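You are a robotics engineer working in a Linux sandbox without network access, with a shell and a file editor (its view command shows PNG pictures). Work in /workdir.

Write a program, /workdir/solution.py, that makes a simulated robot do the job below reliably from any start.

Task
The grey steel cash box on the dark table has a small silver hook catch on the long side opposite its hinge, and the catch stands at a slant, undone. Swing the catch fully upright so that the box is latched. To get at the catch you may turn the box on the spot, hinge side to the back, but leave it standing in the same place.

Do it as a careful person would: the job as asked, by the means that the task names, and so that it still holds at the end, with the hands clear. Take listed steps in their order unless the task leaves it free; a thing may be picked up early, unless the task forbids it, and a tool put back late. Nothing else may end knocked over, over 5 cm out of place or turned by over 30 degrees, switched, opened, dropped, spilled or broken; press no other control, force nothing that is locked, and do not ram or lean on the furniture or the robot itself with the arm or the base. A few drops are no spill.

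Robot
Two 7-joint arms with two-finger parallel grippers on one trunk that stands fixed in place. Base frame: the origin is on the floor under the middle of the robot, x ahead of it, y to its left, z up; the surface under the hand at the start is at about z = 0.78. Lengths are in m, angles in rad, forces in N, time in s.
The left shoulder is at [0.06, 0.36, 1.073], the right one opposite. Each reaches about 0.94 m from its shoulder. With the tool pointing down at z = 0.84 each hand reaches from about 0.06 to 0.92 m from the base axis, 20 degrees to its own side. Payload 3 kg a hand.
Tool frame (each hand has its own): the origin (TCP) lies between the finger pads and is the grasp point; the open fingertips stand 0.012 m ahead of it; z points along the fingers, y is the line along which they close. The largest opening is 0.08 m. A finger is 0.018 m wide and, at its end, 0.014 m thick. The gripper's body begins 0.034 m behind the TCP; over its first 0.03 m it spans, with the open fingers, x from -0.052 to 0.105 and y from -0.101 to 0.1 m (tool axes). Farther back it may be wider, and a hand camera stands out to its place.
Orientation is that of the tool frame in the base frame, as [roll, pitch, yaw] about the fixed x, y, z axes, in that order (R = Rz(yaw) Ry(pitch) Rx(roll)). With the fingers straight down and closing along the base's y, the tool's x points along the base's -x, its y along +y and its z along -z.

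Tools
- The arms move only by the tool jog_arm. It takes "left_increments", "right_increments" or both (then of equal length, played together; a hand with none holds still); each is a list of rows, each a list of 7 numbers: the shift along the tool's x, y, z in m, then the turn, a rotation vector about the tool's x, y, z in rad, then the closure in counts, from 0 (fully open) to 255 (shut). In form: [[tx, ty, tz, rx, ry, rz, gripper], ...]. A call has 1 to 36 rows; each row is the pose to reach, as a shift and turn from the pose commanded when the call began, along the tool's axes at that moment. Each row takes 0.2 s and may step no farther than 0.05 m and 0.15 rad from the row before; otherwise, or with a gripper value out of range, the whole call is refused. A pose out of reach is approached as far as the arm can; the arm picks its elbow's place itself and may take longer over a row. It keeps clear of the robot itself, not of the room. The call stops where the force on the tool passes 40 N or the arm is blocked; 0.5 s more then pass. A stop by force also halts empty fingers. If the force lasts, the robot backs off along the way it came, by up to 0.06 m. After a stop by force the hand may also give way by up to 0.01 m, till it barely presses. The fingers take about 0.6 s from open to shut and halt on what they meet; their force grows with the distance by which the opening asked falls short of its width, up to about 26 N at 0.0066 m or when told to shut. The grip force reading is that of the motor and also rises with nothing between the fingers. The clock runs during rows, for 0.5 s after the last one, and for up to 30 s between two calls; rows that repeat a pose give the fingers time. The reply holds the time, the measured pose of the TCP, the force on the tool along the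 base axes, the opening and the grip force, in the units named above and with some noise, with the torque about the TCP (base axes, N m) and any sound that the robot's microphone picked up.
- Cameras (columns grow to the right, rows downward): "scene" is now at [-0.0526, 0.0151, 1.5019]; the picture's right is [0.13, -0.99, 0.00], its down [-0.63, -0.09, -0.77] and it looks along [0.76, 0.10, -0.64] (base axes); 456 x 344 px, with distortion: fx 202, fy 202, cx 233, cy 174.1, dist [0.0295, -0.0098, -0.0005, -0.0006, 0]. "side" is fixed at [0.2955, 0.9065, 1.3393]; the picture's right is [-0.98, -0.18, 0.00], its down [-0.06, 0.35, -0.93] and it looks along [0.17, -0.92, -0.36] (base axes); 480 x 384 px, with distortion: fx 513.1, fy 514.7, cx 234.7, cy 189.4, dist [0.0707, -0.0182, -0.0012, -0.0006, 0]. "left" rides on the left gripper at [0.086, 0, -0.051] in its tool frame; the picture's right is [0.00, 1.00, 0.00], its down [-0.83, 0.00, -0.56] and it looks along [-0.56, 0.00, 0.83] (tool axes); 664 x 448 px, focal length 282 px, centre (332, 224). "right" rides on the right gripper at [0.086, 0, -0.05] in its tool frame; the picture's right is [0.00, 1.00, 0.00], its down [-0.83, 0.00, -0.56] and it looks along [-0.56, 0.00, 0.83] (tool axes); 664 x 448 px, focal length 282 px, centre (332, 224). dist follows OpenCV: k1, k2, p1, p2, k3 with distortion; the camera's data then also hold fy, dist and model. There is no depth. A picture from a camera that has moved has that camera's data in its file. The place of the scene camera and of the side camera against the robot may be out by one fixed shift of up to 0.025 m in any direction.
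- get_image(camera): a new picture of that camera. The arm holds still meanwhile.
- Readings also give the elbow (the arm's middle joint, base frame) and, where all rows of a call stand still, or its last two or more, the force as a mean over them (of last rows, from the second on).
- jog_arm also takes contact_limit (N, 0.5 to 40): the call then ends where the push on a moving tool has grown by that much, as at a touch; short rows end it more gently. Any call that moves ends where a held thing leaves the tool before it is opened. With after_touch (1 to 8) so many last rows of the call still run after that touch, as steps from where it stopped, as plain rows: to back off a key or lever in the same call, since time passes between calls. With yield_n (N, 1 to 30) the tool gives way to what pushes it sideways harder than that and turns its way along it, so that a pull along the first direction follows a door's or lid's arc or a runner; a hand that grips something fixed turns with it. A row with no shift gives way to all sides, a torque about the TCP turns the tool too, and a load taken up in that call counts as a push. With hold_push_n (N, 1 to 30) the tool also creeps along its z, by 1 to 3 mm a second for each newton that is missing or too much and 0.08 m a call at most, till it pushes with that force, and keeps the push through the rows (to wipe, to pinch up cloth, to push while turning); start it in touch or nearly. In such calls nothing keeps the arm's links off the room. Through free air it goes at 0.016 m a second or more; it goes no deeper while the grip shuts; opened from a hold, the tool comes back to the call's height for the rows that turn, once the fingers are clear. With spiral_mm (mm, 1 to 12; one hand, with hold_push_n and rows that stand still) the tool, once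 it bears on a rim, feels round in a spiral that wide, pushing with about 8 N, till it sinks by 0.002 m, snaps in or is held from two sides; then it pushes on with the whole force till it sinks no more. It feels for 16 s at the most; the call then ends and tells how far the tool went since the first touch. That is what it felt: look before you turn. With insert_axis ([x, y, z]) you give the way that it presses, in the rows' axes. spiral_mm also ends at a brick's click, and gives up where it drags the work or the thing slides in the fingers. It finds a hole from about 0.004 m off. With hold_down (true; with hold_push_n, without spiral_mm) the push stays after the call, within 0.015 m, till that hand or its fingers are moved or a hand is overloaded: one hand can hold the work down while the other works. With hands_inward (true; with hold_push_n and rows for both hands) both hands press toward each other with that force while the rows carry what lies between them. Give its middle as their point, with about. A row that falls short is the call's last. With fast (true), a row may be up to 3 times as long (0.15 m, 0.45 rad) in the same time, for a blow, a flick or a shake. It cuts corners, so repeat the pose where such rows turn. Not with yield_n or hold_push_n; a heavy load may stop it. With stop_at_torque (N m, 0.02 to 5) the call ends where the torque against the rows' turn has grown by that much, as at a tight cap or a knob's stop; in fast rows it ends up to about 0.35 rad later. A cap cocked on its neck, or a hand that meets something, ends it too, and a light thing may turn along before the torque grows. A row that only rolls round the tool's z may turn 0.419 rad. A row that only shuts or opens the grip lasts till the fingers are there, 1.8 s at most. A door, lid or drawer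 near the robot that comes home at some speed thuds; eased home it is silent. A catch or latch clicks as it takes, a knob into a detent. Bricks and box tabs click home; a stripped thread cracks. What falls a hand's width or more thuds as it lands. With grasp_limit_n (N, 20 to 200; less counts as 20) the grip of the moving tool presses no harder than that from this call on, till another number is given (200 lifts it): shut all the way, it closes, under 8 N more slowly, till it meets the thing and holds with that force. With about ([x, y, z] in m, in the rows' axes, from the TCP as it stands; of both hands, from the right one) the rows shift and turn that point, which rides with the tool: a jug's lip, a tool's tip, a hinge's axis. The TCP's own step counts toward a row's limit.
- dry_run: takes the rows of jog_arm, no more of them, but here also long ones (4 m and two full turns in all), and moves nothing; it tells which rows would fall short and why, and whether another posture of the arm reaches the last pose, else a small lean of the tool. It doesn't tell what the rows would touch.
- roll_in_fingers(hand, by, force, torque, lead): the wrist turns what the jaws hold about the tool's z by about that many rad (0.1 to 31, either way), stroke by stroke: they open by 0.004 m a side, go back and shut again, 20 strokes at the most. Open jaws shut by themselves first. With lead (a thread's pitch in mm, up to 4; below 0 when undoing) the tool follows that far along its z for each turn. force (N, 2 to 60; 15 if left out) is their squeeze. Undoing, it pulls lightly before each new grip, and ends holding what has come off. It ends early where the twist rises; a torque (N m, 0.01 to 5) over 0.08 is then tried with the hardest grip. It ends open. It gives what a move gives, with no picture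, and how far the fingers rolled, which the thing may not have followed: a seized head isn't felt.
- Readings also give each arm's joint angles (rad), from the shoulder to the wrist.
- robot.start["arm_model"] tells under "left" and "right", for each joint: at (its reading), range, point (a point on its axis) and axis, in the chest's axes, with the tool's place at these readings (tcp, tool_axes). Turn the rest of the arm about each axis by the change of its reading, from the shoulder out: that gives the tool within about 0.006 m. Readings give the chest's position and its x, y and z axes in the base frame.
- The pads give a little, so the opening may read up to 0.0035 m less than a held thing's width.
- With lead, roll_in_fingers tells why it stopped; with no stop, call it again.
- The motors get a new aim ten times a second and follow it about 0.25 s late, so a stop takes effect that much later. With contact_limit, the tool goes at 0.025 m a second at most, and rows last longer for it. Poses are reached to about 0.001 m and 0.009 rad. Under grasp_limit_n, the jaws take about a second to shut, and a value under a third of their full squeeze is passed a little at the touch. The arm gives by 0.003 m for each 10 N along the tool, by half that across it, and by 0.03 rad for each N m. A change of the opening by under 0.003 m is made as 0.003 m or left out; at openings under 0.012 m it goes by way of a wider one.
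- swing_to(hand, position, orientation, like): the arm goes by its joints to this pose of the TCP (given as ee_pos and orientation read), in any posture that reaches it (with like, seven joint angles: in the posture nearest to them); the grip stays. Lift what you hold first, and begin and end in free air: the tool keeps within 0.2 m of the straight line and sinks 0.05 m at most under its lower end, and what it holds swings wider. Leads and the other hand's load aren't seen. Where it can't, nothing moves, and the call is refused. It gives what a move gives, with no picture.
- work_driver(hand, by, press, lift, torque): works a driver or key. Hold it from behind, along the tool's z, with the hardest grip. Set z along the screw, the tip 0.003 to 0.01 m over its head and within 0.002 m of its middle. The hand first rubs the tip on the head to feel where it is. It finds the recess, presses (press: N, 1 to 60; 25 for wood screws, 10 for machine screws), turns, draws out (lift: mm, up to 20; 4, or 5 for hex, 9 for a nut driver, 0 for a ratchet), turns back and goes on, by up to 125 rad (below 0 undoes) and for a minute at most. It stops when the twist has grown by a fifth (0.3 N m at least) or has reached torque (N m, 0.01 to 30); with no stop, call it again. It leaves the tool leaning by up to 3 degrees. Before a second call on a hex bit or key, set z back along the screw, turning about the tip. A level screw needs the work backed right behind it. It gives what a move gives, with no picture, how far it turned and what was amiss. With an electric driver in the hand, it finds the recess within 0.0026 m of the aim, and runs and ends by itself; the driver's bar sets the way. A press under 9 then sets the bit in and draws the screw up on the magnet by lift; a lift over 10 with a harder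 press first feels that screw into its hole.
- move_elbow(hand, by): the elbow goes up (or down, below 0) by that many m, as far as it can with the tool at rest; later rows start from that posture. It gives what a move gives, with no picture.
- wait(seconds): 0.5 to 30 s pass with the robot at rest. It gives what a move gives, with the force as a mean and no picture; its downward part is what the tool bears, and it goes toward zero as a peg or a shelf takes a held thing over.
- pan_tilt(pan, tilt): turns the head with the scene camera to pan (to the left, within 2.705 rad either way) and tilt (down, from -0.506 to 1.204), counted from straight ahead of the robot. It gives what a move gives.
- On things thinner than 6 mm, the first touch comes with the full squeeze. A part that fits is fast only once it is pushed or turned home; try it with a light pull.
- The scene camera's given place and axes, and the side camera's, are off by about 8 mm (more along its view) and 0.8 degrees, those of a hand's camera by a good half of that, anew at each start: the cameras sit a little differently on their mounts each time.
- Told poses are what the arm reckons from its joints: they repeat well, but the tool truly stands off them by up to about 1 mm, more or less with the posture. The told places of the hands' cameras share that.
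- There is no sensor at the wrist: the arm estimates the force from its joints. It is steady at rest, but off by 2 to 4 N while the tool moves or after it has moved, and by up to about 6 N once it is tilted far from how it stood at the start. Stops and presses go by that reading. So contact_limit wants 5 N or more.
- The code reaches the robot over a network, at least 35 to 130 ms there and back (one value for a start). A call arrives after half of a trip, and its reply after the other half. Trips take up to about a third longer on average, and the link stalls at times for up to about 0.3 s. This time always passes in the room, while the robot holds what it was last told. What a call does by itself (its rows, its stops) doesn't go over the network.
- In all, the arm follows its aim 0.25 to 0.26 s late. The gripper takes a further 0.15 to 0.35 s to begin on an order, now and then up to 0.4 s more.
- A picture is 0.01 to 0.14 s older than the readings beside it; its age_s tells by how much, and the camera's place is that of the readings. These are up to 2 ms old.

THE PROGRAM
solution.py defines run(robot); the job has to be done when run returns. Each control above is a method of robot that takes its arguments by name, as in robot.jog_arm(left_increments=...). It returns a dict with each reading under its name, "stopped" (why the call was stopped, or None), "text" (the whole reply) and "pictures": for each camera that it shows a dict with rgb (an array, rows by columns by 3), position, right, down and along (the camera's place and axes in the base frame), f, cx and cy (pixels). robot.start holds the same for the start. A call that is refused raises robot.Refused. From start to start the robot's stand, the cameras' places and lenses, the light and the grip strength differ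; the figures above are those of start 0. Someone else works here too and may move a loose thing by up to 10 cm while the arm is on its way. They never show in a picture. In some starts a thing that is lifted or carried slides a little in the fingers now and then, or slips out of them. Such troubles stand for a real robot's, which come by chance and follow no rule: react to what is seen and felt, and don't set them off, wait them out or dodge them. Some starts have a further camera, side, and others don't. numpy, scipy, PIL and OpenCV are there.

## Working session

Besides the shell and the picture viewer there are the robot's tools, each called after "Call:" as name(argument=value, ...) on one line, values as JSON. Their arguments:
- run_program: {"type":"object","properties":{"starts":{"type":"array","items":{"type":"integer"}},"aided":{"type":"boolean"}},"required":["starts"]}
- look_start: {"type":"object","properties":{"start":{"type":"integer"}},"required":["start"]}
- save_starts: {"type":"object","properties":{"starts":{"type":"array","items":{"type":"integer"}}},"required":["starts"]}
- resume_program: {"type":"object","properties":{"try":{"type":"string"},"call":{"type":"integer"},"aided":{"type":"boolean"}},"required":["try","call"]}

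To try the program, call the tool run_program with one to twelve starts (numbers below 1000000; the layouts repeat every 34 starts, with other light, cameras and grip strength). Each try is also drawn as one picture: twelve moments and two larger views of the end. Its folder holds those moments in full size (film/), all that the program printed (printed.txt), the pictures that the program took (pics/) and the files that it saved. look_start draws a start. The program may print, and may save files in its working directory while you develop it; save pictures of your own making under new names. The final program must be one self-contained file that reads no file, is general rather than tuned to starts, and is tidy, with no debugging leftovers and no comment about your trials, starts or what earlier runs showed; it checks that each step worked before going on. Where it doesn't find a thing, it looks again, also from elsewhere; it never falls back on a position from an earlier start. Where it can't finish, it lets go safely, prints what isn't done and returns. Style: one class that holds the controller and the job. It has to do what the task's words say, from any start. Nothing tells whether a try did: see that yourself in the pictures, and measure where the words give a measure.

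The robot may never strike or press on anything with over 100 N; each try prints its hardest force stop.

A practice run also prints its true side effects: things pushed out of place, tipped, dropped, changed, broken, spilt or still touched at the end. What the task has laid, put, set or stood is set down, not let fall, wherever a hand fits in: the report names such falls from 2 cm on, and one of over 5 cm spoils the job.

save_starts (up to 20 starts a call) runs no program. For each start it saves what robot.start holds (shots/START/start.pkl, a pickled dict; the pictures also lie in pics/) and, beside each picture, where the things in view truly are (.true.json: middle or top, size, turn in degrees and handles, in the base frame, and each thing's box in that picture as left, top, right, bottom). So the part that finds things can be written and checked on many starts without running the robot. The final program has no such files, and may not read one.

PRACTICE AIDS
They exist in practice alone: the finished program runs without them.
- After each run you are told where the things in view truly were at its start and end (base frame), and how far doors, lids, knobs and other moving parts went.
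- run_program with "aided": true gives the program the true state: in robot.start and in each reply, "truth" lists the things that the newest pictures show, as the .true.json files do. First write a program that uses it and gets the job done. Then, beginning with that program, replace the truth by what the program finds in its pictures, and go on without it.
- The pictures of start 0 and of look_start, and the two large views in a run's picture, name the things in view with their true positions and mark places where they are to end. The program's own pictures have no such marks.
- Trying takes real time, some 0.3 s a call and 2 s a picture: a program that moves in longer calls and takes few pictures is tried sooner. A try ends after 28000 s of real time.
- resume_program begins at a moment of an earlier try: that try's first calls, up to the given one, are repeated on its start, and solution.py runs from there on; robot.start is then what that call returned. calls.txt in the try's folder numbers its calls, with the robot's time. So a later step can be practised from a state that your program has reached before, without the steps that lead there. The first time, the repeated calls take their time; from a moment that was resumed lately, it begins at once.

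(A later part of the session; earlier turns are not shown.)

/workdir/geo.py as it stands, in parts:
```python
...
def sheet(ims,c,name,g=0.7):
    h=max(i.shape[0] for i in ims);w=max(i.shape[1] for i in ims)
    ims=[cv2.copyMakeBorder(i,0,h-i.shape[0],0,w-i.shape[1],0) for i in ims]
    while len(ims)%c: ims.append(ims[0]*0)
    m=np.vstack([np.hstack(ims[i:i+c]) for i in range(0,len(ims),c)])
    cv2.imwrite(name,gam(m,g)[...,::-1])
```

Call:
run_program(starts=[101,257,1303,4410,7777,12058,33391,60214,150007,424242,700119,987654])

```text
start 101: the program ran to its end; ended at 41 s after 20 calls; force stops 0; side effects: none; picture: runs/011_start101/film.png
truly, at the start (base frame, m): cash box catch middle [0.488, -0.012, 0.821], turned to 42.0 degrees (shut 0.0, open 80.0); storage box left latch middle [0.769, -0.336, 0.926], turned to -0.0 degrees (shut 0.0, open 120.0); cash box lid middle [0.6, -0.049, 0.861], turned to -0.0 degrees (shut 0.0, open 105.0); cash box middle [0.6, -0.05, 0.806], turned -150.0 degrees; storage box middle [0.78, -0.481, 0.855], turned -86.0 degrees; puzzle cube top layer middle [0.653, -0.552, 0.828], turned to 0.0 degrees (shut 0.0, open 360.0); puzzle cube middle layer middle [0.653, -0.552, 0.808], turned to 0.0 degrees (shut 0.0, open 360.0); puzzle cube middle [0.653, -0.552, 0.789], turned -69.0 degrees; charging stand middle [0.85, 0.5, 0.826], turned -90.0 degrees
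truly, at the end (base frame, m): cash box catch middle [0.496, -0.007, 0.827], turned to 0.0 degrees (shut 0.0, open 80.0); cash box lid middle [0.6, -0.049, 0.861], turned to -0.0 degrees (shut 0.0, open 105.0); storage box left latch middle [0.769, -0.336, 0.926], turned to -0.0 degrees (shut 0.0, open 120.0); cash box middle [0.6, -0.05, 0.806], turned -150.0 degrees; puzzle cube top layer middle [0.653, -0.552, 0.828], turned to 0.0 degrees (shut 0.0, open 360.0); puzzle cube middle layer middle [0.653, -0.552, 0.808], turned to 0.0 degrees (shut 0.0, open 360.0); storage box middle [0.78, -0.481, 0.855], turned -86.0 degrees; puzzle cube middle [0.653, -0.552, 0.789], turned -69.0 degrees; storage box right latch middle [0.791, -0.629, 0.927], turned to 11.0 degrees (shut 0.0, open 120.0); hand fan rotor middle [0.667, -0.622, 0.795], turned to 0.0 degrees (shut 0.0, open 360.0); hand fan middle [0.665, -0.659, 0.802], turned -93.0 degrees; hand fan button middle [0.662, -0.7, 0.814], slid to -0.0 (shut 0.0, open 0.001)
truly, parts that move: cash box catch turns from 0 (shut) to 80 (open) degrees: 42 at the start, -0 to 42 on the way, 0 at the end; storage box left latch turns from 0 (shut) to 120 (open) degrees: -0 at the start, -0 to -0 on the way, -0 at the end; cash box lid turns from 0 (shut) to 105 (open) degrees: -0 at the start, -0 to -0 on the way, -0 at the end; puzzle cube top layer turns from 0 (shut) to 360 (open) degrees: 0 at the start, 0 to 0 on the way, 0 at the end; puzzle cube middle layer turns from 0 (shut) to 360 (open) degrees: 0 at the start, 0 to 0 on the way, 0 at the end; storage box right latch turns from 0 (shut) to 120 (open) degrees: 11 at the start, 11 to 11 on the way, 11 at the end; hand fan rotor turns from 0 (shut) to 360 (open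) degrees: 0 at the start, 0 to 0 on the way, 0 at the end; hand fan button slides from 0 (shut) to 1 (open) mm: -0 at the start, -0 to -0 on the way, -0 at the end
The catch stands upright; the box is latched.

start 257: the program ran to its end; ended at 40 s after 20 calls; force stops 0; side effects: none; picture: runs/011_start257/film.png
truly, at the start (base frame, m): cash box catch middle [0.438, -0.012, 0.821], turned to 42.0 degrees (shut 0.0, open 80.0); storage box left latch middle [0.719, -0.336, 0.926], turned to -0.0 degrees (shut 0.0, open 120.0); cash box lid middle [0.55, -0.049, 0.861], turned to -0.0 degrees (shut 0.0, open 105.0); cash box middle [0.55, -0.05, 0.806], turned -150.0 degrees; storage box middle [0.73, -0.481, 0.855], turned -86.0 degrees; puzzle cube top layer middle [0.603, -0.552, 0.828], turned to 0.0 degrees (shut 0.0, open 360.0); puzzle cube middle layer middle [0.603, -0.552, 0.808], turned to 0.0 degrees (shut 0.0, open 360.0); puzzle cube middle [0.603, -0.552, 0.789], turned -69.0 degrees; storage box right latch middle [0.741, -0.629, 0.927], turned to 11.0 degrees (shut 0.0, open 120.0)
truly, at the end (base frame, m): cash box catch middle [0.446, -0.007, 0.827], turned to 0.0 degrees (shut 0.0, open 80.0); storage box left latch middle [0.719, -0.336, 0.926], turned to -0.0 degrees (shut 0.0, open 120.0); cash box lid middle [0.55, -0.049, 0.861], turned to -0.0 degrees (shut 0.0, open 105.0); puzzle cube top layer middle [0.603, -0.552, 0.828], turned to 0.0 degrees (shut 0.0, open 360.0); storage box middle [0.73, -0.481, 0.855], turned -86.0 degrees; cash box middle [0.55, -0.05, 0.806], turned -150.0 degrees; puzzle cube middle layer middle [0.603, -0.552, 0.808], turned to 0.0 degrees (shut 0.0, open 360.0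); storage box right latch middle [0.741, -0.629, 0.927], turned to 11.0 degrees (shut 0.0, open 120.0); puzzle cube middle [0.603, -0.552, 0.789], turned -69.0 degrees; hand fan rotor middle [0.616, -0.623, 0.795], turned to 0.0 degrees (shut 0.0, open 360.0); hand fan middle [0.614, -0.659, 0.802], turned -93.0 degrees; hand fan button middle [0.612, -0.701, 0.814], slid to -0.0 (shut 0.0, open 0.001); eraser middle [0.655, -0.714, 0.786], turned -102.0 degrees
truly, parts that move: cash box catch turns from 0 (shut) to 80 (open) degrees: 42 at the start, -0 to 42 on the way, 0 at the end; storage box left latch turns from 0 (shut) to 120 (open) degrees: -0 at the start, -0 to -0 on the way, -0 at the end; cash box lid turns from 0 (shut) to 105 (open) degrees: -0 at the start, -0 to -0 on the way, -0 at the end; puzzle cube top layer turns from 0 (shut) to 360 (open) degrees: 0 at the start, 0 to 0 on the way, 0 at the end; puzzle cube middle layer turns from 0 (shut) to 360 (open) degrees: 0 at the start, 0 to 0 on the way, 0 at the end; storage box right latch turns from 0 (shut) to 120 (open) degrees: 11 at the start, 11 to 11 on the way, 11 at the end; hand fan rotor turns from 0 (shut) to 360 (open) degrees: 0 at the start, 0 to 0 on the way, 0 at the end; hand fan button slides from 0 (shut) to 1 (open) mm: -0 at the start, -0 to -0 on the way, -0 at the end
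The catch stands upright; the box is latched.

start 1303: the program ran to its end; ended at 41 s after 20 calls; force stops 0; side effects: none; picture: runs/011_start1303/film.png
truly, at the start (base frame, m): cash box catch middle [0.488, -0.012, 0.821], turned to 42.0 degrees (shut 0.0, open 80.0); storage box left latch middle [0.769, -0.336, 0.926], turned to -0.0 degrees (shut 0.0, open 120.0); cash box lid middle [0.6, -0.049, 0.861], turned to -0.0 degrees (shut 0.0, open 105.0); cash box middle [0.6, -0.05, 0.806], turned -150.0 degrees; storage box middle [0.78, -0.481, 0.855], turned -86.0 degrees; puzzle cube top layer middle [0.653, -0.552, 0.828], turned to 0.0 degrees (shut 0.0, open 360.0); puzzle cube middle layer middle [0.653, -0.552, 0.808], turned to 0.0 degrees (shut 0.0, open 360.0); puzzle cube middle [0.653, -0.552, 0.789], turned -69.0 degrees; charging stand middle [0.85, 0.5, 0.826], turned -90.0 degrees; storage box right latch middle [0.791, -0.629, 0.927], turned to 11.0 degrees (shut 0.0, open 120.0); hand fan rotor middle [0.666, -0.623, 0.795], turned to 0.0 degrees (shut 0.0, open 360.0)
truly, at the end (base frame, m): cash box catch middle [0.496, -0.007, 0.827], turned to 0.0 degrees (shut 0.0, open 80.0); cash box lid middle [0.6, -0.049, 0.861], turned to -0.0 degrees (shut 0.0, open 105.0); storage box left latch middle [0.769, -0.336, 0.926], turned to -0.0 degrees (shut 0.0, open 120.0); cash box middle [0.6, -0.05, 0.806], turned -150.0 degrees; puzzle cube top layer middle [0.653, -0.552, 0.828], turned to 0.0 degrees (shut 0.0, open 360.0); puzzle cube middle layer middle [0.653, -0.552, 0.808], turned to 0.0 degrees (shut 0.0, open 360.0); storage box middle [0.78, -0.481, 0.855], turned -86.0 degrees; puzzle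 cube middle [0.653, -0.552, 0.789], turned -69.0 degrees; storage box right latch middle [0.791, -0.629, 0.927], turned to 11.0 degrees (shut 0.0, open 120.0); hand fan rotor middle [0.666, -0.623, 0.795], turned to 0.0 degrees (shut 0.0, open 360.0); hand fan middle [0.664, -0.659, 0.802], turned -93.0 degrees; hand fan button middle [0.662, -0.701, 0.814], slid to -0.0 (shut 0.0, open 0.001)
truly, parts that move: cash box catch turns from 0 (shut) to 80 (open) degrees: 42 at the start, -0 to 42 on the way, 0 at the end; storage box left latch turns from 0 (shut) to 120 (open) degrees: -0 at the start, -0 to -0 on the way, -0 at the end; cash box lid turns from 0 (shut) to 105 (open) degrees: -0 at the start, -0 to -0 on the way, -0 at the end; puzzle cube top layer turns from 0 (shut) to 360 (open) degrees: 0 at the start, 0 to 0 on the way, 0 at the end; puzzle cube middle layer turns from 0 (shut) to 360 (open) degrees: 0 at the start, 0 to 0 on the way, 0 at the end; storage box right latch turns from 0 (shut) to 120 (open) degrees: 11 at the start, 11 to 11 on the way, 11 at the end; hand fan rotor turns from 0 (shut) to 360 (open) degrees: 0 at the start, 0 to 0 on the way, 0 at the end; hand fan button slides from 0 (shut) to 1 (open) mm: -0 at the start, -0 to -0 on the way, -0 at the end
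The catch stands upright; the box is latched.

start 4410: the program ran to its end; ended at 40 s after 20 calls; force stops 0; side effects: none; picture: runs/011_start4410/film.png
truly, at the start (base frame, m): cash box catch middle [0.488, -0.062, 0.821], turned to 42.0 degrees (shut 0.0, open 80.0); cash box lid middle [0.599, -0.099, 0.861], turned to -0.0 degrees (shut 0.0, open 105.0); cash box middle [0.6, -0.1, 0.806], turned -150.0 degrees; storage box left latch middle [0.769, -0.386, 0.926], turned to -0.0 degrees (shut 0.0, open 120.0); puzzle cube top layer middle [0.653, -0.602, 0.828], turned to 0.0 degrees (shut 0.0, open 360.0); puzzle cube middle layer middle [0.653, -0.602, 0.808], turned to 0.0 degrees (shut 0.0, open 360.0); puzzle cube middle [0.653, -0.602, 0.789], turned -69.0 degrees; storage box middle [0.78, -0.531, 0.855], turned -86.0 degrees
truly, at the end (base frame, m): cash box catch middle [0.496, -0.057, 0.827], turned to 0.0 degrees (shut 0.0, open 80.0); cash box lid middle [0.6, -0.099, 0.861], turned to -0.0 degrees (shut 0.0, open 105.0); storage box left latch middle [0.769, -0.386, 0.926], turned to -0.0 degrees (shut 0.0, open 120.0); cash box middle [0.6, -0.1, 0.806], turned -150.0 degrees; puzzle cube top layer middle [0.653, -0.602, 0.828], turned to 0.0 degrees (shut 0.0, open 360.0); storage box middle [0.78, -0.531, 0.855], turned -86.0 degrees; puzzle cube middle layer middle [0.653, -0.602, 0.808], turned to 0.0 degrees (shut 0.0, open 360.0); puzzle cube middle [0.653, -0.602, 0.789], turned -69.0 degrees; storage box right latch middle [0.791, -0.679, 0.927], turned to 11.0 degrees (shut 0.0, open 120.0); hand fan rotor middle [0.666, -0.673, 0.795], turned to 0.0 degrees (shut 0.0, open 360.0); hand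 fan middle [0.664, -0.709, 0.802], turned -93.0 degrees
truly, parts that move: cash box catch turns from 0 (shut) to 80 (open) degrees: 42 at the start, -0 to 42 on the way, 0 at the end; cash box lid turns from 0 (shut) to 105 (open) degrees: -0 at the start, -0 to -0 on the way, -0 at the end; storage box left latch turns from 0 (shut) to 120 (open) degrees: -0 at the start, -0 to -0 on the way, -0 at the end; puzzle cube top layer turns from 0 (shut) to 360 (open) degrees: 0 at the start, 0 to 0 on the way, 0 at the end; puzzle cube middle layer turns from 0 (shut) to 360 (open) degrees: 0 at the start, 0 to 0 on the way, 0 at the end; storage box right latch turns from 0 (shut) to 120 (open) degrees: 11 at the start, 11 to 11 on the way, 11 at the end; hand fan rotor turns from 0 (shut) to 360 (open) degrees: 0 at the start, 0 to 0 on the way, 0 at the end
The catch stands upright; the box is latched.

start 7777: the program ran to its end; ended at 40 s after 20 calls; force stops 0; side effects: none; picture: runs/011_start7777/film.png
truly, at the start (base frame, m): cash box catch middle [0.438, -0.012, 0.821], turned to 42.0 degrees (shut 0.0, open 80.0); cash box lid middle [0.55, -0.049, 0.861], turned to -0.0 degrees (shut 0.0, open 105.0); cash box middle [0.55, -0.05, 0.806], turned -150.0 degrees; storage box left latch middle [0.719, -0.336, 0.926], turned to -0.0 degrees (shut 0.0, open 120.0); charging stand middle [0.8, 0.5, 0.826], turned -90.0 degrees; storage box middle [0.73, -0.481, 0.855], turned -86.0 degrees; puzzle cube top layer middle [0.603, -0.552, 0.828], turned to 0.0 degrees (shut 0.0, open 360.0); puzzle cube middle layer middle [0.603, -0.552, 0.808], turned to 0.0 degrees (shut 0.0, open 360.0); puzzle cube middle [0.603, -0.552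, 0.789], turned -69.0 degrees
truly, at the end (base frame, m): cash box catch middle [0.447, -0.006, 0.827], turned to 0.0 degrees (shut 0.0, open 80.0); storage box left latch middle [0.719, -0.336, 0.926], turned to -0.0 degrees (shut 0.0, open 120.0); cash box lid middle [0.55, -0.049, 0.861], turned to -0.0 degrees (shut 0.0, open 105.0); puzzle cube top layer middle [0.603, -0.552, 0.828], turned to 0.0 degrees (shut 0.0, open 360.0); storage box middle [0.73, -0.481, 0.855], turned -86.0 degrees; cash box middle [0.551, -0.05, 0.806], turned -150.0 degrees; puzzle cube middle layer middle [0.603, -0.552, 0.808], turned to 0.0 degrees (shut 0.0, open 360.0); storage box right latch middle [0.741, -0.629, 0.927], turned to 11.0 degrees (shut 0.0, open 120.0); puzzle cube middle [0.603, -0.552, 0.789], turned -69.0 degrees; hand fan rotor middle [0.616, -0.623, 0.795], turned to 0.0 degrees (shut 0.0, open 360.0); hand fan middle [0.614, -0.659, 0.802], turned -93.0 degrees; hand fan button middle [0.612, -0.701, 0.814], slid to -0.0 (shut 0.0, open 0.001); eraser middle [0.655, -0.714, 0.786], turned -102.0 degrees
truly, parts that move: cash box catch turns from 0 (shut) to 80 (open) degrees: 42 at the start, -0 to 42 on the way, 0 at the end; cash box lid turns from 0 (shut) to 105 (open) degrees: -0 at the start, -0 to -0 on the way, -0 at the end; storage box left latch turns from 0 (shut) to 120 (open) degrees: -0 at the start, -0 to -0 on the way, -0 at the end; puzzle cube top layer turns from 0 (shut) to 360 (open) degrees: 0 at the start, 0 to 0 on the way, 0 at the end; puzzle cube middle layer turns from 0 (shut) to 360 (open) degrees: 0 at the start, 0 to 0 on the way, 0 at the end; storage box right latch turns from 0 (shut) to 120 (open) degrees: 11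 at the start, 11 to 11 on the way, 11 at the end; hand fan rotor turns from 0 (shut) to 360 (open) degrees: 0 at the start, 0 to 0 on the way, 0 at the end; hand fan button slides from 0 (shut) to 1 (open) mm: -0 at the start, -0 to -0 on the way, -0 at the end
The catch stands upright; the box is latched.

start 12058: the program ran to its end; ended at 39 s after 20 calls; force stops 0; side effects: none; picture: runs/011_start12058/film.png
truly, at the start (base frame, m): cash box catch middle [0.438, -0.012, 0.821], turned to 42.0 degrees (shut 0.0, open 80.0); storage box left latch middle [0.719, -0.336, 0.926], turned to -0.0 degrees (shut 0.0, open 120.0); storage box middle [0.73, -0.481, 0.855], turned -86.0 degrees; puzzle cube top layer middle [0.603, -0.552, 0.828], turned to 0.0 degrees (shut 0.0, open 360.0); cash box lid middle [0.55, -0.049, 0.861], turned to -0.0 degrees (shut 0.0, open 105.0); puzzle cube middle layer middle [0.603, -0.552, 0.808], turned to 0.0 degrees (shut 0.0, open 360.0); puzzle cube middle [0.603, -0.552, 0.789], turned -69.0 degrees; storage box right latch middle [0.741, -0.629, 0.927], turned to 11.0 degrees (shut 0.0, open 120.0); cash box middle [0.55, -0.05, 0.806], turned -150.0 degrees; charging stand middle [0.8, 0.5, 0.826], turned -90.0 degrees; hand fan rotor middle [0.616, -0.623, 0.795], turned to 0.0 degrees (shut 0.0, open 360.0); hand fan middle [0.614, -0.659, 0.802], turned -93.0 degrees
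truly, at the end (base frame, m): cash box catch middle [0.446, -0.007, 0.827], turned to 0.0 degrees (shut 0.0, open 80.0); storage box left latch middle [0.719, -0.336, 0.926], turned to -0.0 degrees (shut 0.0, open 120.0); cash box lid middle [0.55, -0.049, 0.861], turned to -0.0 degrees (shut 0.0, open 105.0); puzzle cube top layer middle [0.603, -0.552, 0.828], turned to 0.0 degrees (shut 0.0, open 360.0); storage box middle [0.73, -0.481, 0.855], turned -86.0 degrees; cash box middle [0.55, -0.05, 0.806], turned -150.0 degrees; puzzle cube middle layer middle [0.603, -0.552, 0.808], turned to 0.0 degrees (shut 0.0, open 360.0); storage box right latch middle [0.741, -0.629, 0.927], turned to 11.0 degrees (shut 0.0, open 120.0); puzzle cube middle [0.603, -0.552, 0.789], turned -69.0 degrees; hand fan rotor middle [0.616, -0.623, 0.795], turned to 0.0 degrees (shut 0.0, open 360.0); hand fan middle [0.614, -0.659, 0.802], turned -93.0 degrees; hand fan button middle [0.612, -0.701, 0.814], slid to -0.0 (shut 0.0, open 0.001); eraser middle [0.655, -0.714, 0.786], turned -102.0 degrees
truly, parts that move: cash box catch turns from 0 (shut) to 80 (open) degrees: 42 at the start, -0 to 42 on the way, 0 at the end; storage box left latch turns from 0 (shut) to 120 (open) degrees: -0 at the start, -0 to -0 on the way, -0 at the end; puzzle cube top layer turns from 0 (shut) to 360 (open) degrees: 0 at the start, 0 to 0 on the way, 0 at the end; cash box lid turns from 0 (shut) to 105 (open) degrees: -0 at the start, -0 to -0 on the way, -0 at the end; puzzle cube middle layer turns from 0 (shut) to 360 (open) degrees: 0 at the start, 0 to 0 on the way, 0 at the end; storage box right latch turns from 0 (shut) to 120 (open) degrees: 11 at the start, 11 to 11 on the way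, 11 at the end; hand fan rotor turns from 0 (shut) to 360 (open) degrees: 0 at the start, 0 to 0 on the way, 0 at the end; hand fan button slides from 0 (shut) to 1 (open) mm: -0 at the start, -0 to -0 on the way, -0 at the end
The catch stands upright; the box is latched.

start 33391: the program ran to its end; ended at 38 s after 20 calls; force stops 0; side effects: none; picture: runs/011_start33391/film.png
truly, at the start (base frame, m): cash box catch middle [0.488, -0.062, 0.821], turned to 42.0 degrees (shut 0.0, open 80.0); storage box left latch middle [0.769, -0.386, 0.926], turned to -0.0 degrees (shut 0.0, open 120.0); storage box middle [0.78, -0.531, 0.855], turned -86.0 degrees; cash box lid middle [0.599, -0.099, 0.861], turned to -0.0 degrees (shut 0.0, open 105.0); puzzle cube top layer middle [0.653, -0.602, 0.828], turned to 0.0 degrees (shut 0.0, open 360.0); puzzle cube middle layer middle [0.653, -0.602, 0.808], turned to 0.0 degrees (shut 0.0, open 360.0); puzzle cube middle [0.653, -0.602, 0.789], turned -69.0 degrees; cash box middle [0.6, -0.1, 0.806], turned -150.0 degrees; storage box right latch middle [0.791, -0.679, 0.927], turned to 11.0 degrees (shut 0.0, open 120.0); hand fan rotor middle [0.666, -0.673, 0.795], turned to 0.0 degrees (shut 0.0, open 360.0); hand fan middle [0.664, -0.709, 0.802], turned -93.0 degrees
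truly, at the end (base frame, m): cash box catch middle [0.496, -0.057, 0.827], turned to 0.0 degrees (shut 0.0, open 80.0); cash box lid middle [0.6, -0.099, 0.861], turned to -0.0 degrees (shut 0.0, open 105.0); storage box left latch middle [0.769, -0.386, 0.926], turned to -0.0 degrees (shut 0.0, open 120.0); cash box middle [0.601, -0.1, 0.806], turned -150.0 degrees; puzzle cube top layer middle [0.653, -0.602, 0.828], turned to 0.0 degrees (shut 0.0, open 360.0); storage box middle [0.78, -0.531, 0.855], turned -86.0 degrees; puzzle cube middle layer middle [0.653, -0.602, 0.808], turned to 0.0 degrees (shut 0.0, open 360.0); puzzle cube middle [0.653, -0.602, 0.789], turned -69.0 degrees; storage box right latch middle [0.791, -0.679, 0.927], turned to 11.0 degrees (shut 0.0, open 120.0); hand fan rotor middle [0.666, -0.673, 0.795], turned to 0.0 degrees (shut 0.0, open 360.0); hand fan middle [0.664, -0.709, 0.802], turned -93.0 degrees
truly, parts that move: cash box catch turns from 0 (shut) to 80 (open) degrees: 42 at the start, -0 to 42 on the way, 0 at the end; storage box left latch turns from 0 (shut) to 120 (open) degrees: -0 at the start, -0 to -0 on the way, -0 at the end; cash box lid turns from 0 (shut) to 105 (open) degrees: -0 at the start, -0 to -0 on the way, -0 at the end; puzzle cube top layer turns from 0 (shut) to 360 (open) degrees: 0 at the start, 0 to 0 on the way, 0 at the end; puzzle cube middle layer turns from 0 (shut) to 360 (open) degrees: 0 at the start, 0 to 0 on the way, 0 at the end; storage box right latch turns from 0 (shut) to 120 (open) degrees: 11 at the start, 11 to 11 on the way, 11 at the end; hand fan rotor turns from 0 (shut) to 360 (open) degrees: 0 at the start, 0 to 0 on the way, 0 at the end
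The catch stands upright; the box is latched.

start 60214: the program ran to its end; ended at 40 s after 20 calls; force stops 0; side effects: none; picture: runs/011_start60214/film.png
truly, at the start (base frame, m): cash box catch middle [0.488, -0.062, 0.821], turned to 42.0 degrees (shut 0.0, open 80.0); storage box left latch middle [0.769, -0.386, 0.926], turned to -0.0 degrees (shut 0.0, open 120.0); cash box lid middle [0.6, -0.099, 0.861], turned to -0.0 degrees (shut 0.0, open 105.0); cash box middle [0.6, -0.1, 0.806], turned -150.0 degrees; puzzle cube top layer middle [0.653, -0.602, 0.828], turned to 0.0 degrees (shut 0.0, open 360.0); puzzle cube middle layer middle [0.653, -0.602, 0.808], turned to 0.0 degrees (shut 0.0, open 360.0); storage box middle [0.78, -0.531, 0.855], turned -86.0 degrees; puzzle cube middle [0.653, -0.602, 0.789], turned -69.0 degrees; charging stand middle [0.85, 0.45, 0.826], turned -90.0 degrees; hand fan rotor middle [0.667, -0.672, 0.795], turned to 0.0 degrees (shut 0.0, open 360.0); storage box right latch middle [0.791, -0.679, 0.927], turned to 11.0 degrees (shut 0.0, open 120.0)
truly, at the end (base frame, m): cash box catch middle [0.496, -0.057, 0.827], turned to 0.0 degrees (shut 0.0, open 80.0); cash box lid middle [0.6, -0.099, 0.861], turned to -0.0 degrees (shut 0.0, open 105.0); storage box left latch middle [0.769, -0.386, 0.926], turned to -0.0 degrees (shut 0.0, open 120.0); cash box middle [0.6, -0.1, 0.806], turned -150.0 degrees; puzzle cube top layer middle [0.653, -0.602, 0.828], turned to 0.0 degrees (shut 0.0, open 360.0); storage box middle [0.78, -0.531, 0.855], turned -86.0 degrees; puzzle cube middle layer middle [0.653, -0.602, 0.808], turned to 0.0 degrees (shut 0.0, open 360.0); puzzle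 cube middle [0.653, -0.602, 0.789], turned -69.0 degrees; storage box right latch middle [0.791, -0.679, 0.927], turned to 11.0 degrees (shut 0.0, open 120.0); hand fan rotor middle [0.667, -0.672, 0.795], turned to 0.0 degrees (shut 0.0, open 360.0); hand fan middle [0.665, -0.709, 0.802], turned -93.0 degrees
truly, parts that move: cash box catch turns from 0 (shut) to 80 (open) degrees: 42 at the start, -0 to 42 on the way, 0 at the end; storage box left latch turns from 0 (shut) to 120 (open) degrees: -0 at the start, -0 to -0 on the way, -0 at the end; cash box lid turns from 0 (shut) to 105 (open) degrees: -0 at the start, -0 to -0 on the way, -0 at the end; puzzle cube top layer turns from 0 (shut) to 360 (open) degrees: 0 at the start, 0 to 0 on the way, 0 at the end; puzzle cube middle layer turns from 0 (shut) to 360 (open) degrees: 0 at the start, 0 to 0 on the way, 0 at the end; hand fan rotor turns from 0 (shut) to 360 (open) degrees: 0 at the start, 0 to 0 on the way, 0 at the end; storage box right latch turns from 0 (shut) to 120 (open) degrees: 11 at the start, 11 to 11 on the way, 11 at the end
The catch stands upright; the box is latched.

start 150007: the program ran to its end; ended at 39 s after 20 calls; force stops 0; side effects: none; picture: runs/011_start150007/film.png
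truly, at the start (base frame, m): cash box catch middle [0.488, -0.012, 0.821], turned to 42.0 degrees (shut 0.0, open 80.0); storage box left latch middle [0.769, -0.336, 0.926], turned to -0.0 degrees (shut 0.0, open 120.0); cash box lid middle [0.6, -0.049, 0.861], turned to -0.0 degrees (shut 0.0, open 105.0); cash box middle [0.6, -0.05, 0.806], turned -150.0 degrees; storage box middle [0.78, -0.481, 0.855], turned -86.0 degrees; puzzle cube top layer middle [0.653, -0.552, 0.828], turned to 0.0 degrees (shut 0.0, open 360.0); puzzle cube middle layer middle [0.653, -0.552, 0.808], turned to 0.0 degrees (shut 0.0, open 360.0); puzzle cube middle [0.653, -0.552, 0.789], turned -69.0 degrees; storage box right latch middle [0.791, -0.629, 0.927], turned to 11.0 degrees (shut 0.0, open 120.0)
truly, at the end (base frame, m): cash box catch middle [0.496, -0.006, 0.827], turned to 0.0 degrees (shut 0.0, open 80.0); cash box lid middle [0.6, -0.049, 0.861], turned to -0.0 degrees (shut 0.0, open 105.0); storage box left latch middle [0.769, -0.336, 0.926], turned to -0.0 degrees (shut 0.0, open 120.0); cash box middle [0.601, -0.05, 0.806], turned -150.0 degrees; puzzle cube top layer middle [0.653, -0.552, 0.828], turned to 0.0 degrees (shut 0.0, open 360.0); puzzle cube middle layer middle [0.653, -0.552, 0.808], turned to 0.0 degrees (shut 0.0, open 360.0); storage box middle [0.78, -0.481, 0.855], turned -86.0 degrees; puzzle cube middle [0.653, -0.552, 0.789], turned -69.0 degrees; storage box right latch middle [0.791, -0.629, 0.927], turned to 11.0 degrees (shut 0.0, open 120.0); hand fan rotor middle [0.666, -0.623, 0.795], turned to 0.0 degrees (shut 0.0, open 360.0); hand fan middle [0.664, -0.659, 0.802], turned -93.0 degrees; hand fan button middle [0.662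, -0.701, 0.814], slid to -0.0 (shut 0.0, open 0.001)
truly, parts that move: cash box catch turns from 0 (shut) to 80 (open) degrees: 42 at the start, -0 to 42 on the way, 0 at the end; storage box left latch turns from 0 (shut) to 120 (open) degrees: -0 at the start, -0 to -0 on the way, -0 at the end; cash box lid turns from 0 (shut) to 105 (open) degrees: -0 at the start, -0 to -0 on the way, -0 at the end; puzzle cube top layer turns from 0 (shut) to 360 (open) degrees: 0 at the start, 0 to 0 on the way, 0 at the end; puzzle cube middle layer turns from 0 (shut) to 360 (open) degrees: 0 at the start, 0 to 0 on the way, 0 at the end; storage box right latch turns from 0 (shut) to 120 (open) degrees: 11 at the start, 11 to 11 on the way, 11 at the end; hand fan rotor turns from 0 (shut) to 360 (open) degrees: 0 at the start, 0 to 0 on the way, 0 at the end; hand fan button slides from 0 (shut) to 1 (open) mm: -0 at the start, -0 to -0 on the way, -0 at the end
The catch stands upright; the box is latched.

start 424242: the program ran to its end; ended at 41 s after 20 calls; force stops 0; side effects: none; picture: runs/011_start424242/film.png
truly, at the start (base frame, m): cash box catch middle [0.488, -0.062, 0.821], turned to 42.0 degrees (shut 0.0, open 80.0); cash box lid middle [0.599, -0.099, 0.861], turned to -0.0 degrees (shut 0.0, open 105.0); cash box middle [0.6, -0.1, 0.806], turned -150.0 degrees; storage box left latch middle [0.769, -0.386, 0.926], turned to -0.0 degrees (shut 0.0, open 120.0); puzzle cube top layer middle [0.653, -0.602, 0.828], turned to 0.0 degrees (shut 0.0, open 360.0); puzzle cube middle layer middle [0.653, -0.602, 0.808], turned to 0.0 degrees (shut 0.0, open 360.0); storage box middle [0.78, -0.531, 0.855], turned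 -86.0 degrees; puzzle cube middle [0.653, -0.602, 0.789], turned -69.0 degrees
truly, at the end (base frame, m): cash box catch middle [0.496, -0.057, 0.827], turned to 0.0 degrees (shut 0.0, open 80.0); cash box lid middle [0.6, -0.099, 0.861], turned to -0.0 degrees (shut 0.0, open 105.0); storage box left latch middle [0.769, -0.386, 0.926], turned to -0.0 degrees (shut 0.0, open 120.0); cash box middle [0.6, -0.1, 0.806], turned -150.0 degrees; puzzle cube top layer middle [0.653, -0.602, 0.828], turned to 0.0 degrees (shut 0.0, open 360.0); storage box middle [0.78, -0.531, 0.855], turned -86.0 degrees; puzzle cube middle layer middle [0.653, -0.602, 0.808], turned to 0.0 degrees (shut 0.0, open 360.0); puzzle cube middle [0.653, -0.602, 0.789], turned -69.0 degrees; storage box right latch middle [0.791, -0.679, 0.927], turned to 11.0 degrees (shut 0.0, open 120.0); hand fan rotor middle [0.666, -0.673, 0.795], turned to 0.0 degrees (shut 0.0, open 360.0); hand fan middle [0.664, -0.709, 0.802], turned -93.0 degrees
truly, parts that move: cash box catch turns from 0 (shut) to 80 (open) degrees: 42 at the start, -0 to 42 on the way, 0 at the end; cash box lid turns from 0 (shut) to 105 (open) degrees: -0 at the start, -0 to -0 on the way, -0 at the end; storage box left latch turns from 0 (shut) to 120 (open) degrees: -0 at the start, -0 to -0 on the way, -0 at the end; puzzle cube top layer turns from 0 (shut) to 360 (open) degrees: 0 at the start, 0 to 0 on the way, 0 at the end; puzzle cube middle layer turns from 0 (shut) to 360 (open) degrees: 0 at the start, 0 to 0 on the way, 0 at the end; storage box right latch turns from 0 (shut) to 120 (open) degrees: 11 at the start, 11 to 11 on the way, 11 at the end; hand fan rotor turns from 0 (shut) to 360 (open)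 degrees: 0 at the start, 0 to 0 on the way, 0 at the end
The catch stands upright; the box is latched.

start 700119: the program ran to its end; ended at 38 s after 20 calls; force stops 0; side effects: none; picture: runs/011_start700119/film.png
truly, at the start (base frame, m): cash box catch middle [0.438, -0.012, 0.821], turned to 42.0 degrees (shut 0.0, open 80.0); storage box left latch middle [0.719, -0.336, 0.926], turned to -0.0 degrees (shut 0.0, open 120.0); cash box lid middle [0.55, -0.049, 0.861], turned to -0.0 degrees (shut 0.0, open 105.0); storage box middle [0.73, -0.481, 0.855], turned -86.0 degrees; puzzle cube top layer middle [0.603, -0.552, 0.828], turned to 0.0 degrees (shut 0.0, open 360.0); puzzle cube middle layer middle [0.603, -0.552, 0.808], turned to 0.0 degrees (shut 0.0, open 360.0); cash box middle [0.55, -0.05, 0.806], turned -150.0 degrees; puzzle cube middle [0.603, -0.552, 0.789], turned -69.0 degrees; storage box right latch middle [0.741, -0.629, 0.927], turned to 11.0 degrees (shut 0.0, open 120.0); hand fan rotor middle [0.617, -0.622, 0.795], turned to 0.0 degrees (shut 0.0, open 360.0); charging stand middle [0.8, 0.5, 0.826], turned -90.0 degrees; hand fan middle [0.615, -0.659, 0.802], turned -93.0 degrees
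truly, at the end (base frame, m): cash box catch middle [0.446, -0.006, 0.827], turned to 0.0 degrees (shut 0.0, open 80.0); storage box left latch middle [0.719, -0.336, 0.926], turned to -0.0 degrees (shut 0.0, open 120.0); cash box lid middle [0.55, -0.049, 0.861], turned to -0.0 degrees (shut 0.0, open 105.0); puzzle cube top layer middle [0.603, -0.552, 0.828], turned to 0.0 degrees (shut 0.0, open 360.0); storage box middle [0.73, -0.481, 0.855], turned -86.0 degrees; cash box middle [0.551, -0.05, 0.806], turned -150.0 degrees; puzzle cube middle layer middle [0.603, -0.552, 0.808], turned to 0.0 degrees (shut 0.0, open 360.0); storage box right latch middle [0.741, -0.629, 0.927], turned to 11.0 degrees (shut 0.0, open 120.0); puzzle cube middle [0.603, -0.552, 0.789], turned -69.0 degrees; hand fan rotor middle [0.617, -0.622, 0.795], turned to 0.0 degrees (shut 0.0, open 360.0); hand fan middle [0.615, -0.659, 0.802], turned -93.0 degrees; hand fan button middle [0.612, -0.7, 0.814], slid to -0.0 (shut 0.0, open 0.001); eraser middle [0.655, -0.714, 0.786], turned -102.0 degrees
truly, parts that move: cash box catch turns from 0 (shut) to 80 (open) degrees: 42 at the start, -0 to 42 on the way, 0 at the end; storage box left latch turns from 0 (shut) to 120 (open) degrees: -0 at the start, -0 to -0 on the way, -0 at the end; cash box lid turns from 0 (shut) to 105 (open) degrees: -0 at the start, -0 to -0 on the way, -0 at the end; puzzle cube top layer turns from 0 (shut) to 360 (open) degrees: 0 at the start, 0 to 0 on the way, 0 at the end; puzzle cube middle layer turns from 0 (shut) to 360 (open) degrees: 0 at the start, 0 to 0 on the way, 0 at the end; storage box right latch turns from 0 (shut) to 120 (open) degrees: 11 at the start, 11 to 11 on the way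, 11 at the end; hand fan rotor turns from 0 (shut) to 360 (open) degrees: 0 at the start, 0 to 0 on the way, 0 at the end; hand fan button slides from 0 (shut) to 1 (open) mm: -0 at the start, -0 to -0 on the way, -0 at the end
The catch stands upright; the box is latched.

start 987654: the program ran to its end; ended at 40 s after 20 calls; force stops 0; side effects: none; picture: runs/011_start987654/film.png
truly, at the start (base frame, m): cash box catch middle [0.438, -0.012, 0.821], turned to 42.0 degrees (shut 0.0, open 80.0); cash box lid middle [0.55, -0.049, 0.861], turned to -0.0 degrees (shut 0.0, open 105.0); storage box left latch middle [0.719, -0.336, 0.926], turned to -0.0 degrees (shut 0.0, open 120.0); cash box middle [0.55, -0.05, 0.806], turned -150.0 degrees; storage box middle [0.73, -0.481, 0.855], turned -86.0 degrees; puzzle cube top layer middle [0.603, -0.552, 0.828], turned to 0.0 degrees (shut 0.0, open 360.0); puzzle cube middle layer middle [0.603, -0.552, 0.808], turned to 0.0 degrees (shut 0.0, open 360.0); puzzle cube middle [0.603, -0.552, 0.789], turned -69.0 degrees
truly, at the end (base frame, m): cash box catch middle [0.446, -0.007, 0.827], turned to 0.0 degrees (shut 0.0, open 80.0); storage box left latch middle [0.719, -0.336, 0.926], turned to -0.0 degrees (shut 0.0, open 120.0); cash box lid middle [0.55, -0.049, 0.861], turned to -0.0 degrees (shut 0.0, open 105.0); puzzle cube top layer middle [0.603, -0.552, 0.828], turned to 0.0 degrees (shut 0.0, open 360.0); storage box middle [0.73, -0.481, 0.855], turned -86.0 degrees; cash box middle [0.55, -0.05, 0.806], turned -150.0 degrees; puzzle cube middle layer middle [0.603, -0.552, 0.808], turned to 0.0 degrees (shut 0.0, open 360.0); storage box right latch middle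 [0.741, -0.629, 0.927], turned to 11.0 degrees (shut 0.0, open 120.0); puzzle cube middle [0.603, -0.552, 0.789], turned -69.0 degrees; hand fan rotor middle [0.616, -0.623, 0.795], turned to 0.0 degrees (shut 0.0, open 360.0); hand fan middle [0.614, -0.659, 0.802], turned -93.0 degrees; hand fan button middle [0.612, -0.701, 0.814], slid to -0.0 (shut 0.0, open 0.001); eraser middle [0.655, -0.714, 0.786], turned -102.0 degrees
truly, parts that move: cash box catch turns from 0 (shut) to 80 (open) degrees: 42 at the start, -0 to 42 on the way, 0 at the end; cash box lid turns from 0 (shut) to 105 (open) degrees: -0 at the start, -0 to -0 on the way, -0 at the end; storage box left latch turns from 0 (shut) to 120 (open) degrees: -0 at the start, -0 to -0 on the way, -0 at the end; puzzle cube top layer turns from 0 (shut) to 360 (open) degrees: 0 at the start, 0 to 0 on the way, 0 at the end; puzzle cube middle layer turns from 0 (shut) to 360 (open) degrees: 0 at the start, 0 to 0 on the way, 0 at the end; storage box right latch turns from 0 (shut) to 120 (open) degrees: 11 at the start, 11 to 11 on the way, 11 at the end; hand fan rotor turns from 0 (shut) to 360 (open) degrees: 0 at the start, 0 to 0 on the way, 0 at the end; hand fan button slides from 0 (shut) to 1 (open) mm: -0 at the start, -0 to -0 on the way, -0 at the end
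The catch stands upright; the box is latched.
```

```bash
cd /workdir && python3 - <<'E'
import glob,cv2
from geo import sheet
ims=[]
for d in sorted(glob.glob('runs/011_*')):
    im=cv2.imread(sorted(glob.glob(d+'/pics/*left.png'))[-2])[210:440,200:480,::-1].copy()
    cv2.putText(im,d.split('start')[1],(3,14),0,.5,(255,255,0));ims.append(im)
sheet(ims,6,'v/g.png',.6)
E
cmp final.py solution.py && cmp solution.py runs/011_start101/solution.py && echo same
```

```text
same
```

View /workdir/v/g.png

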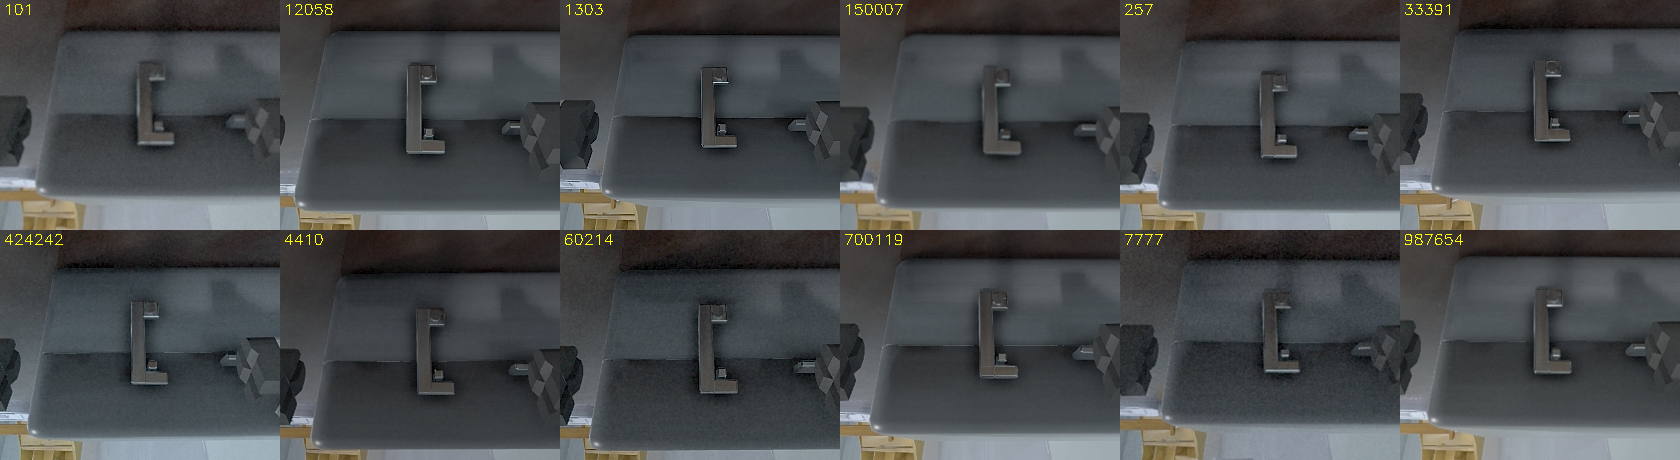

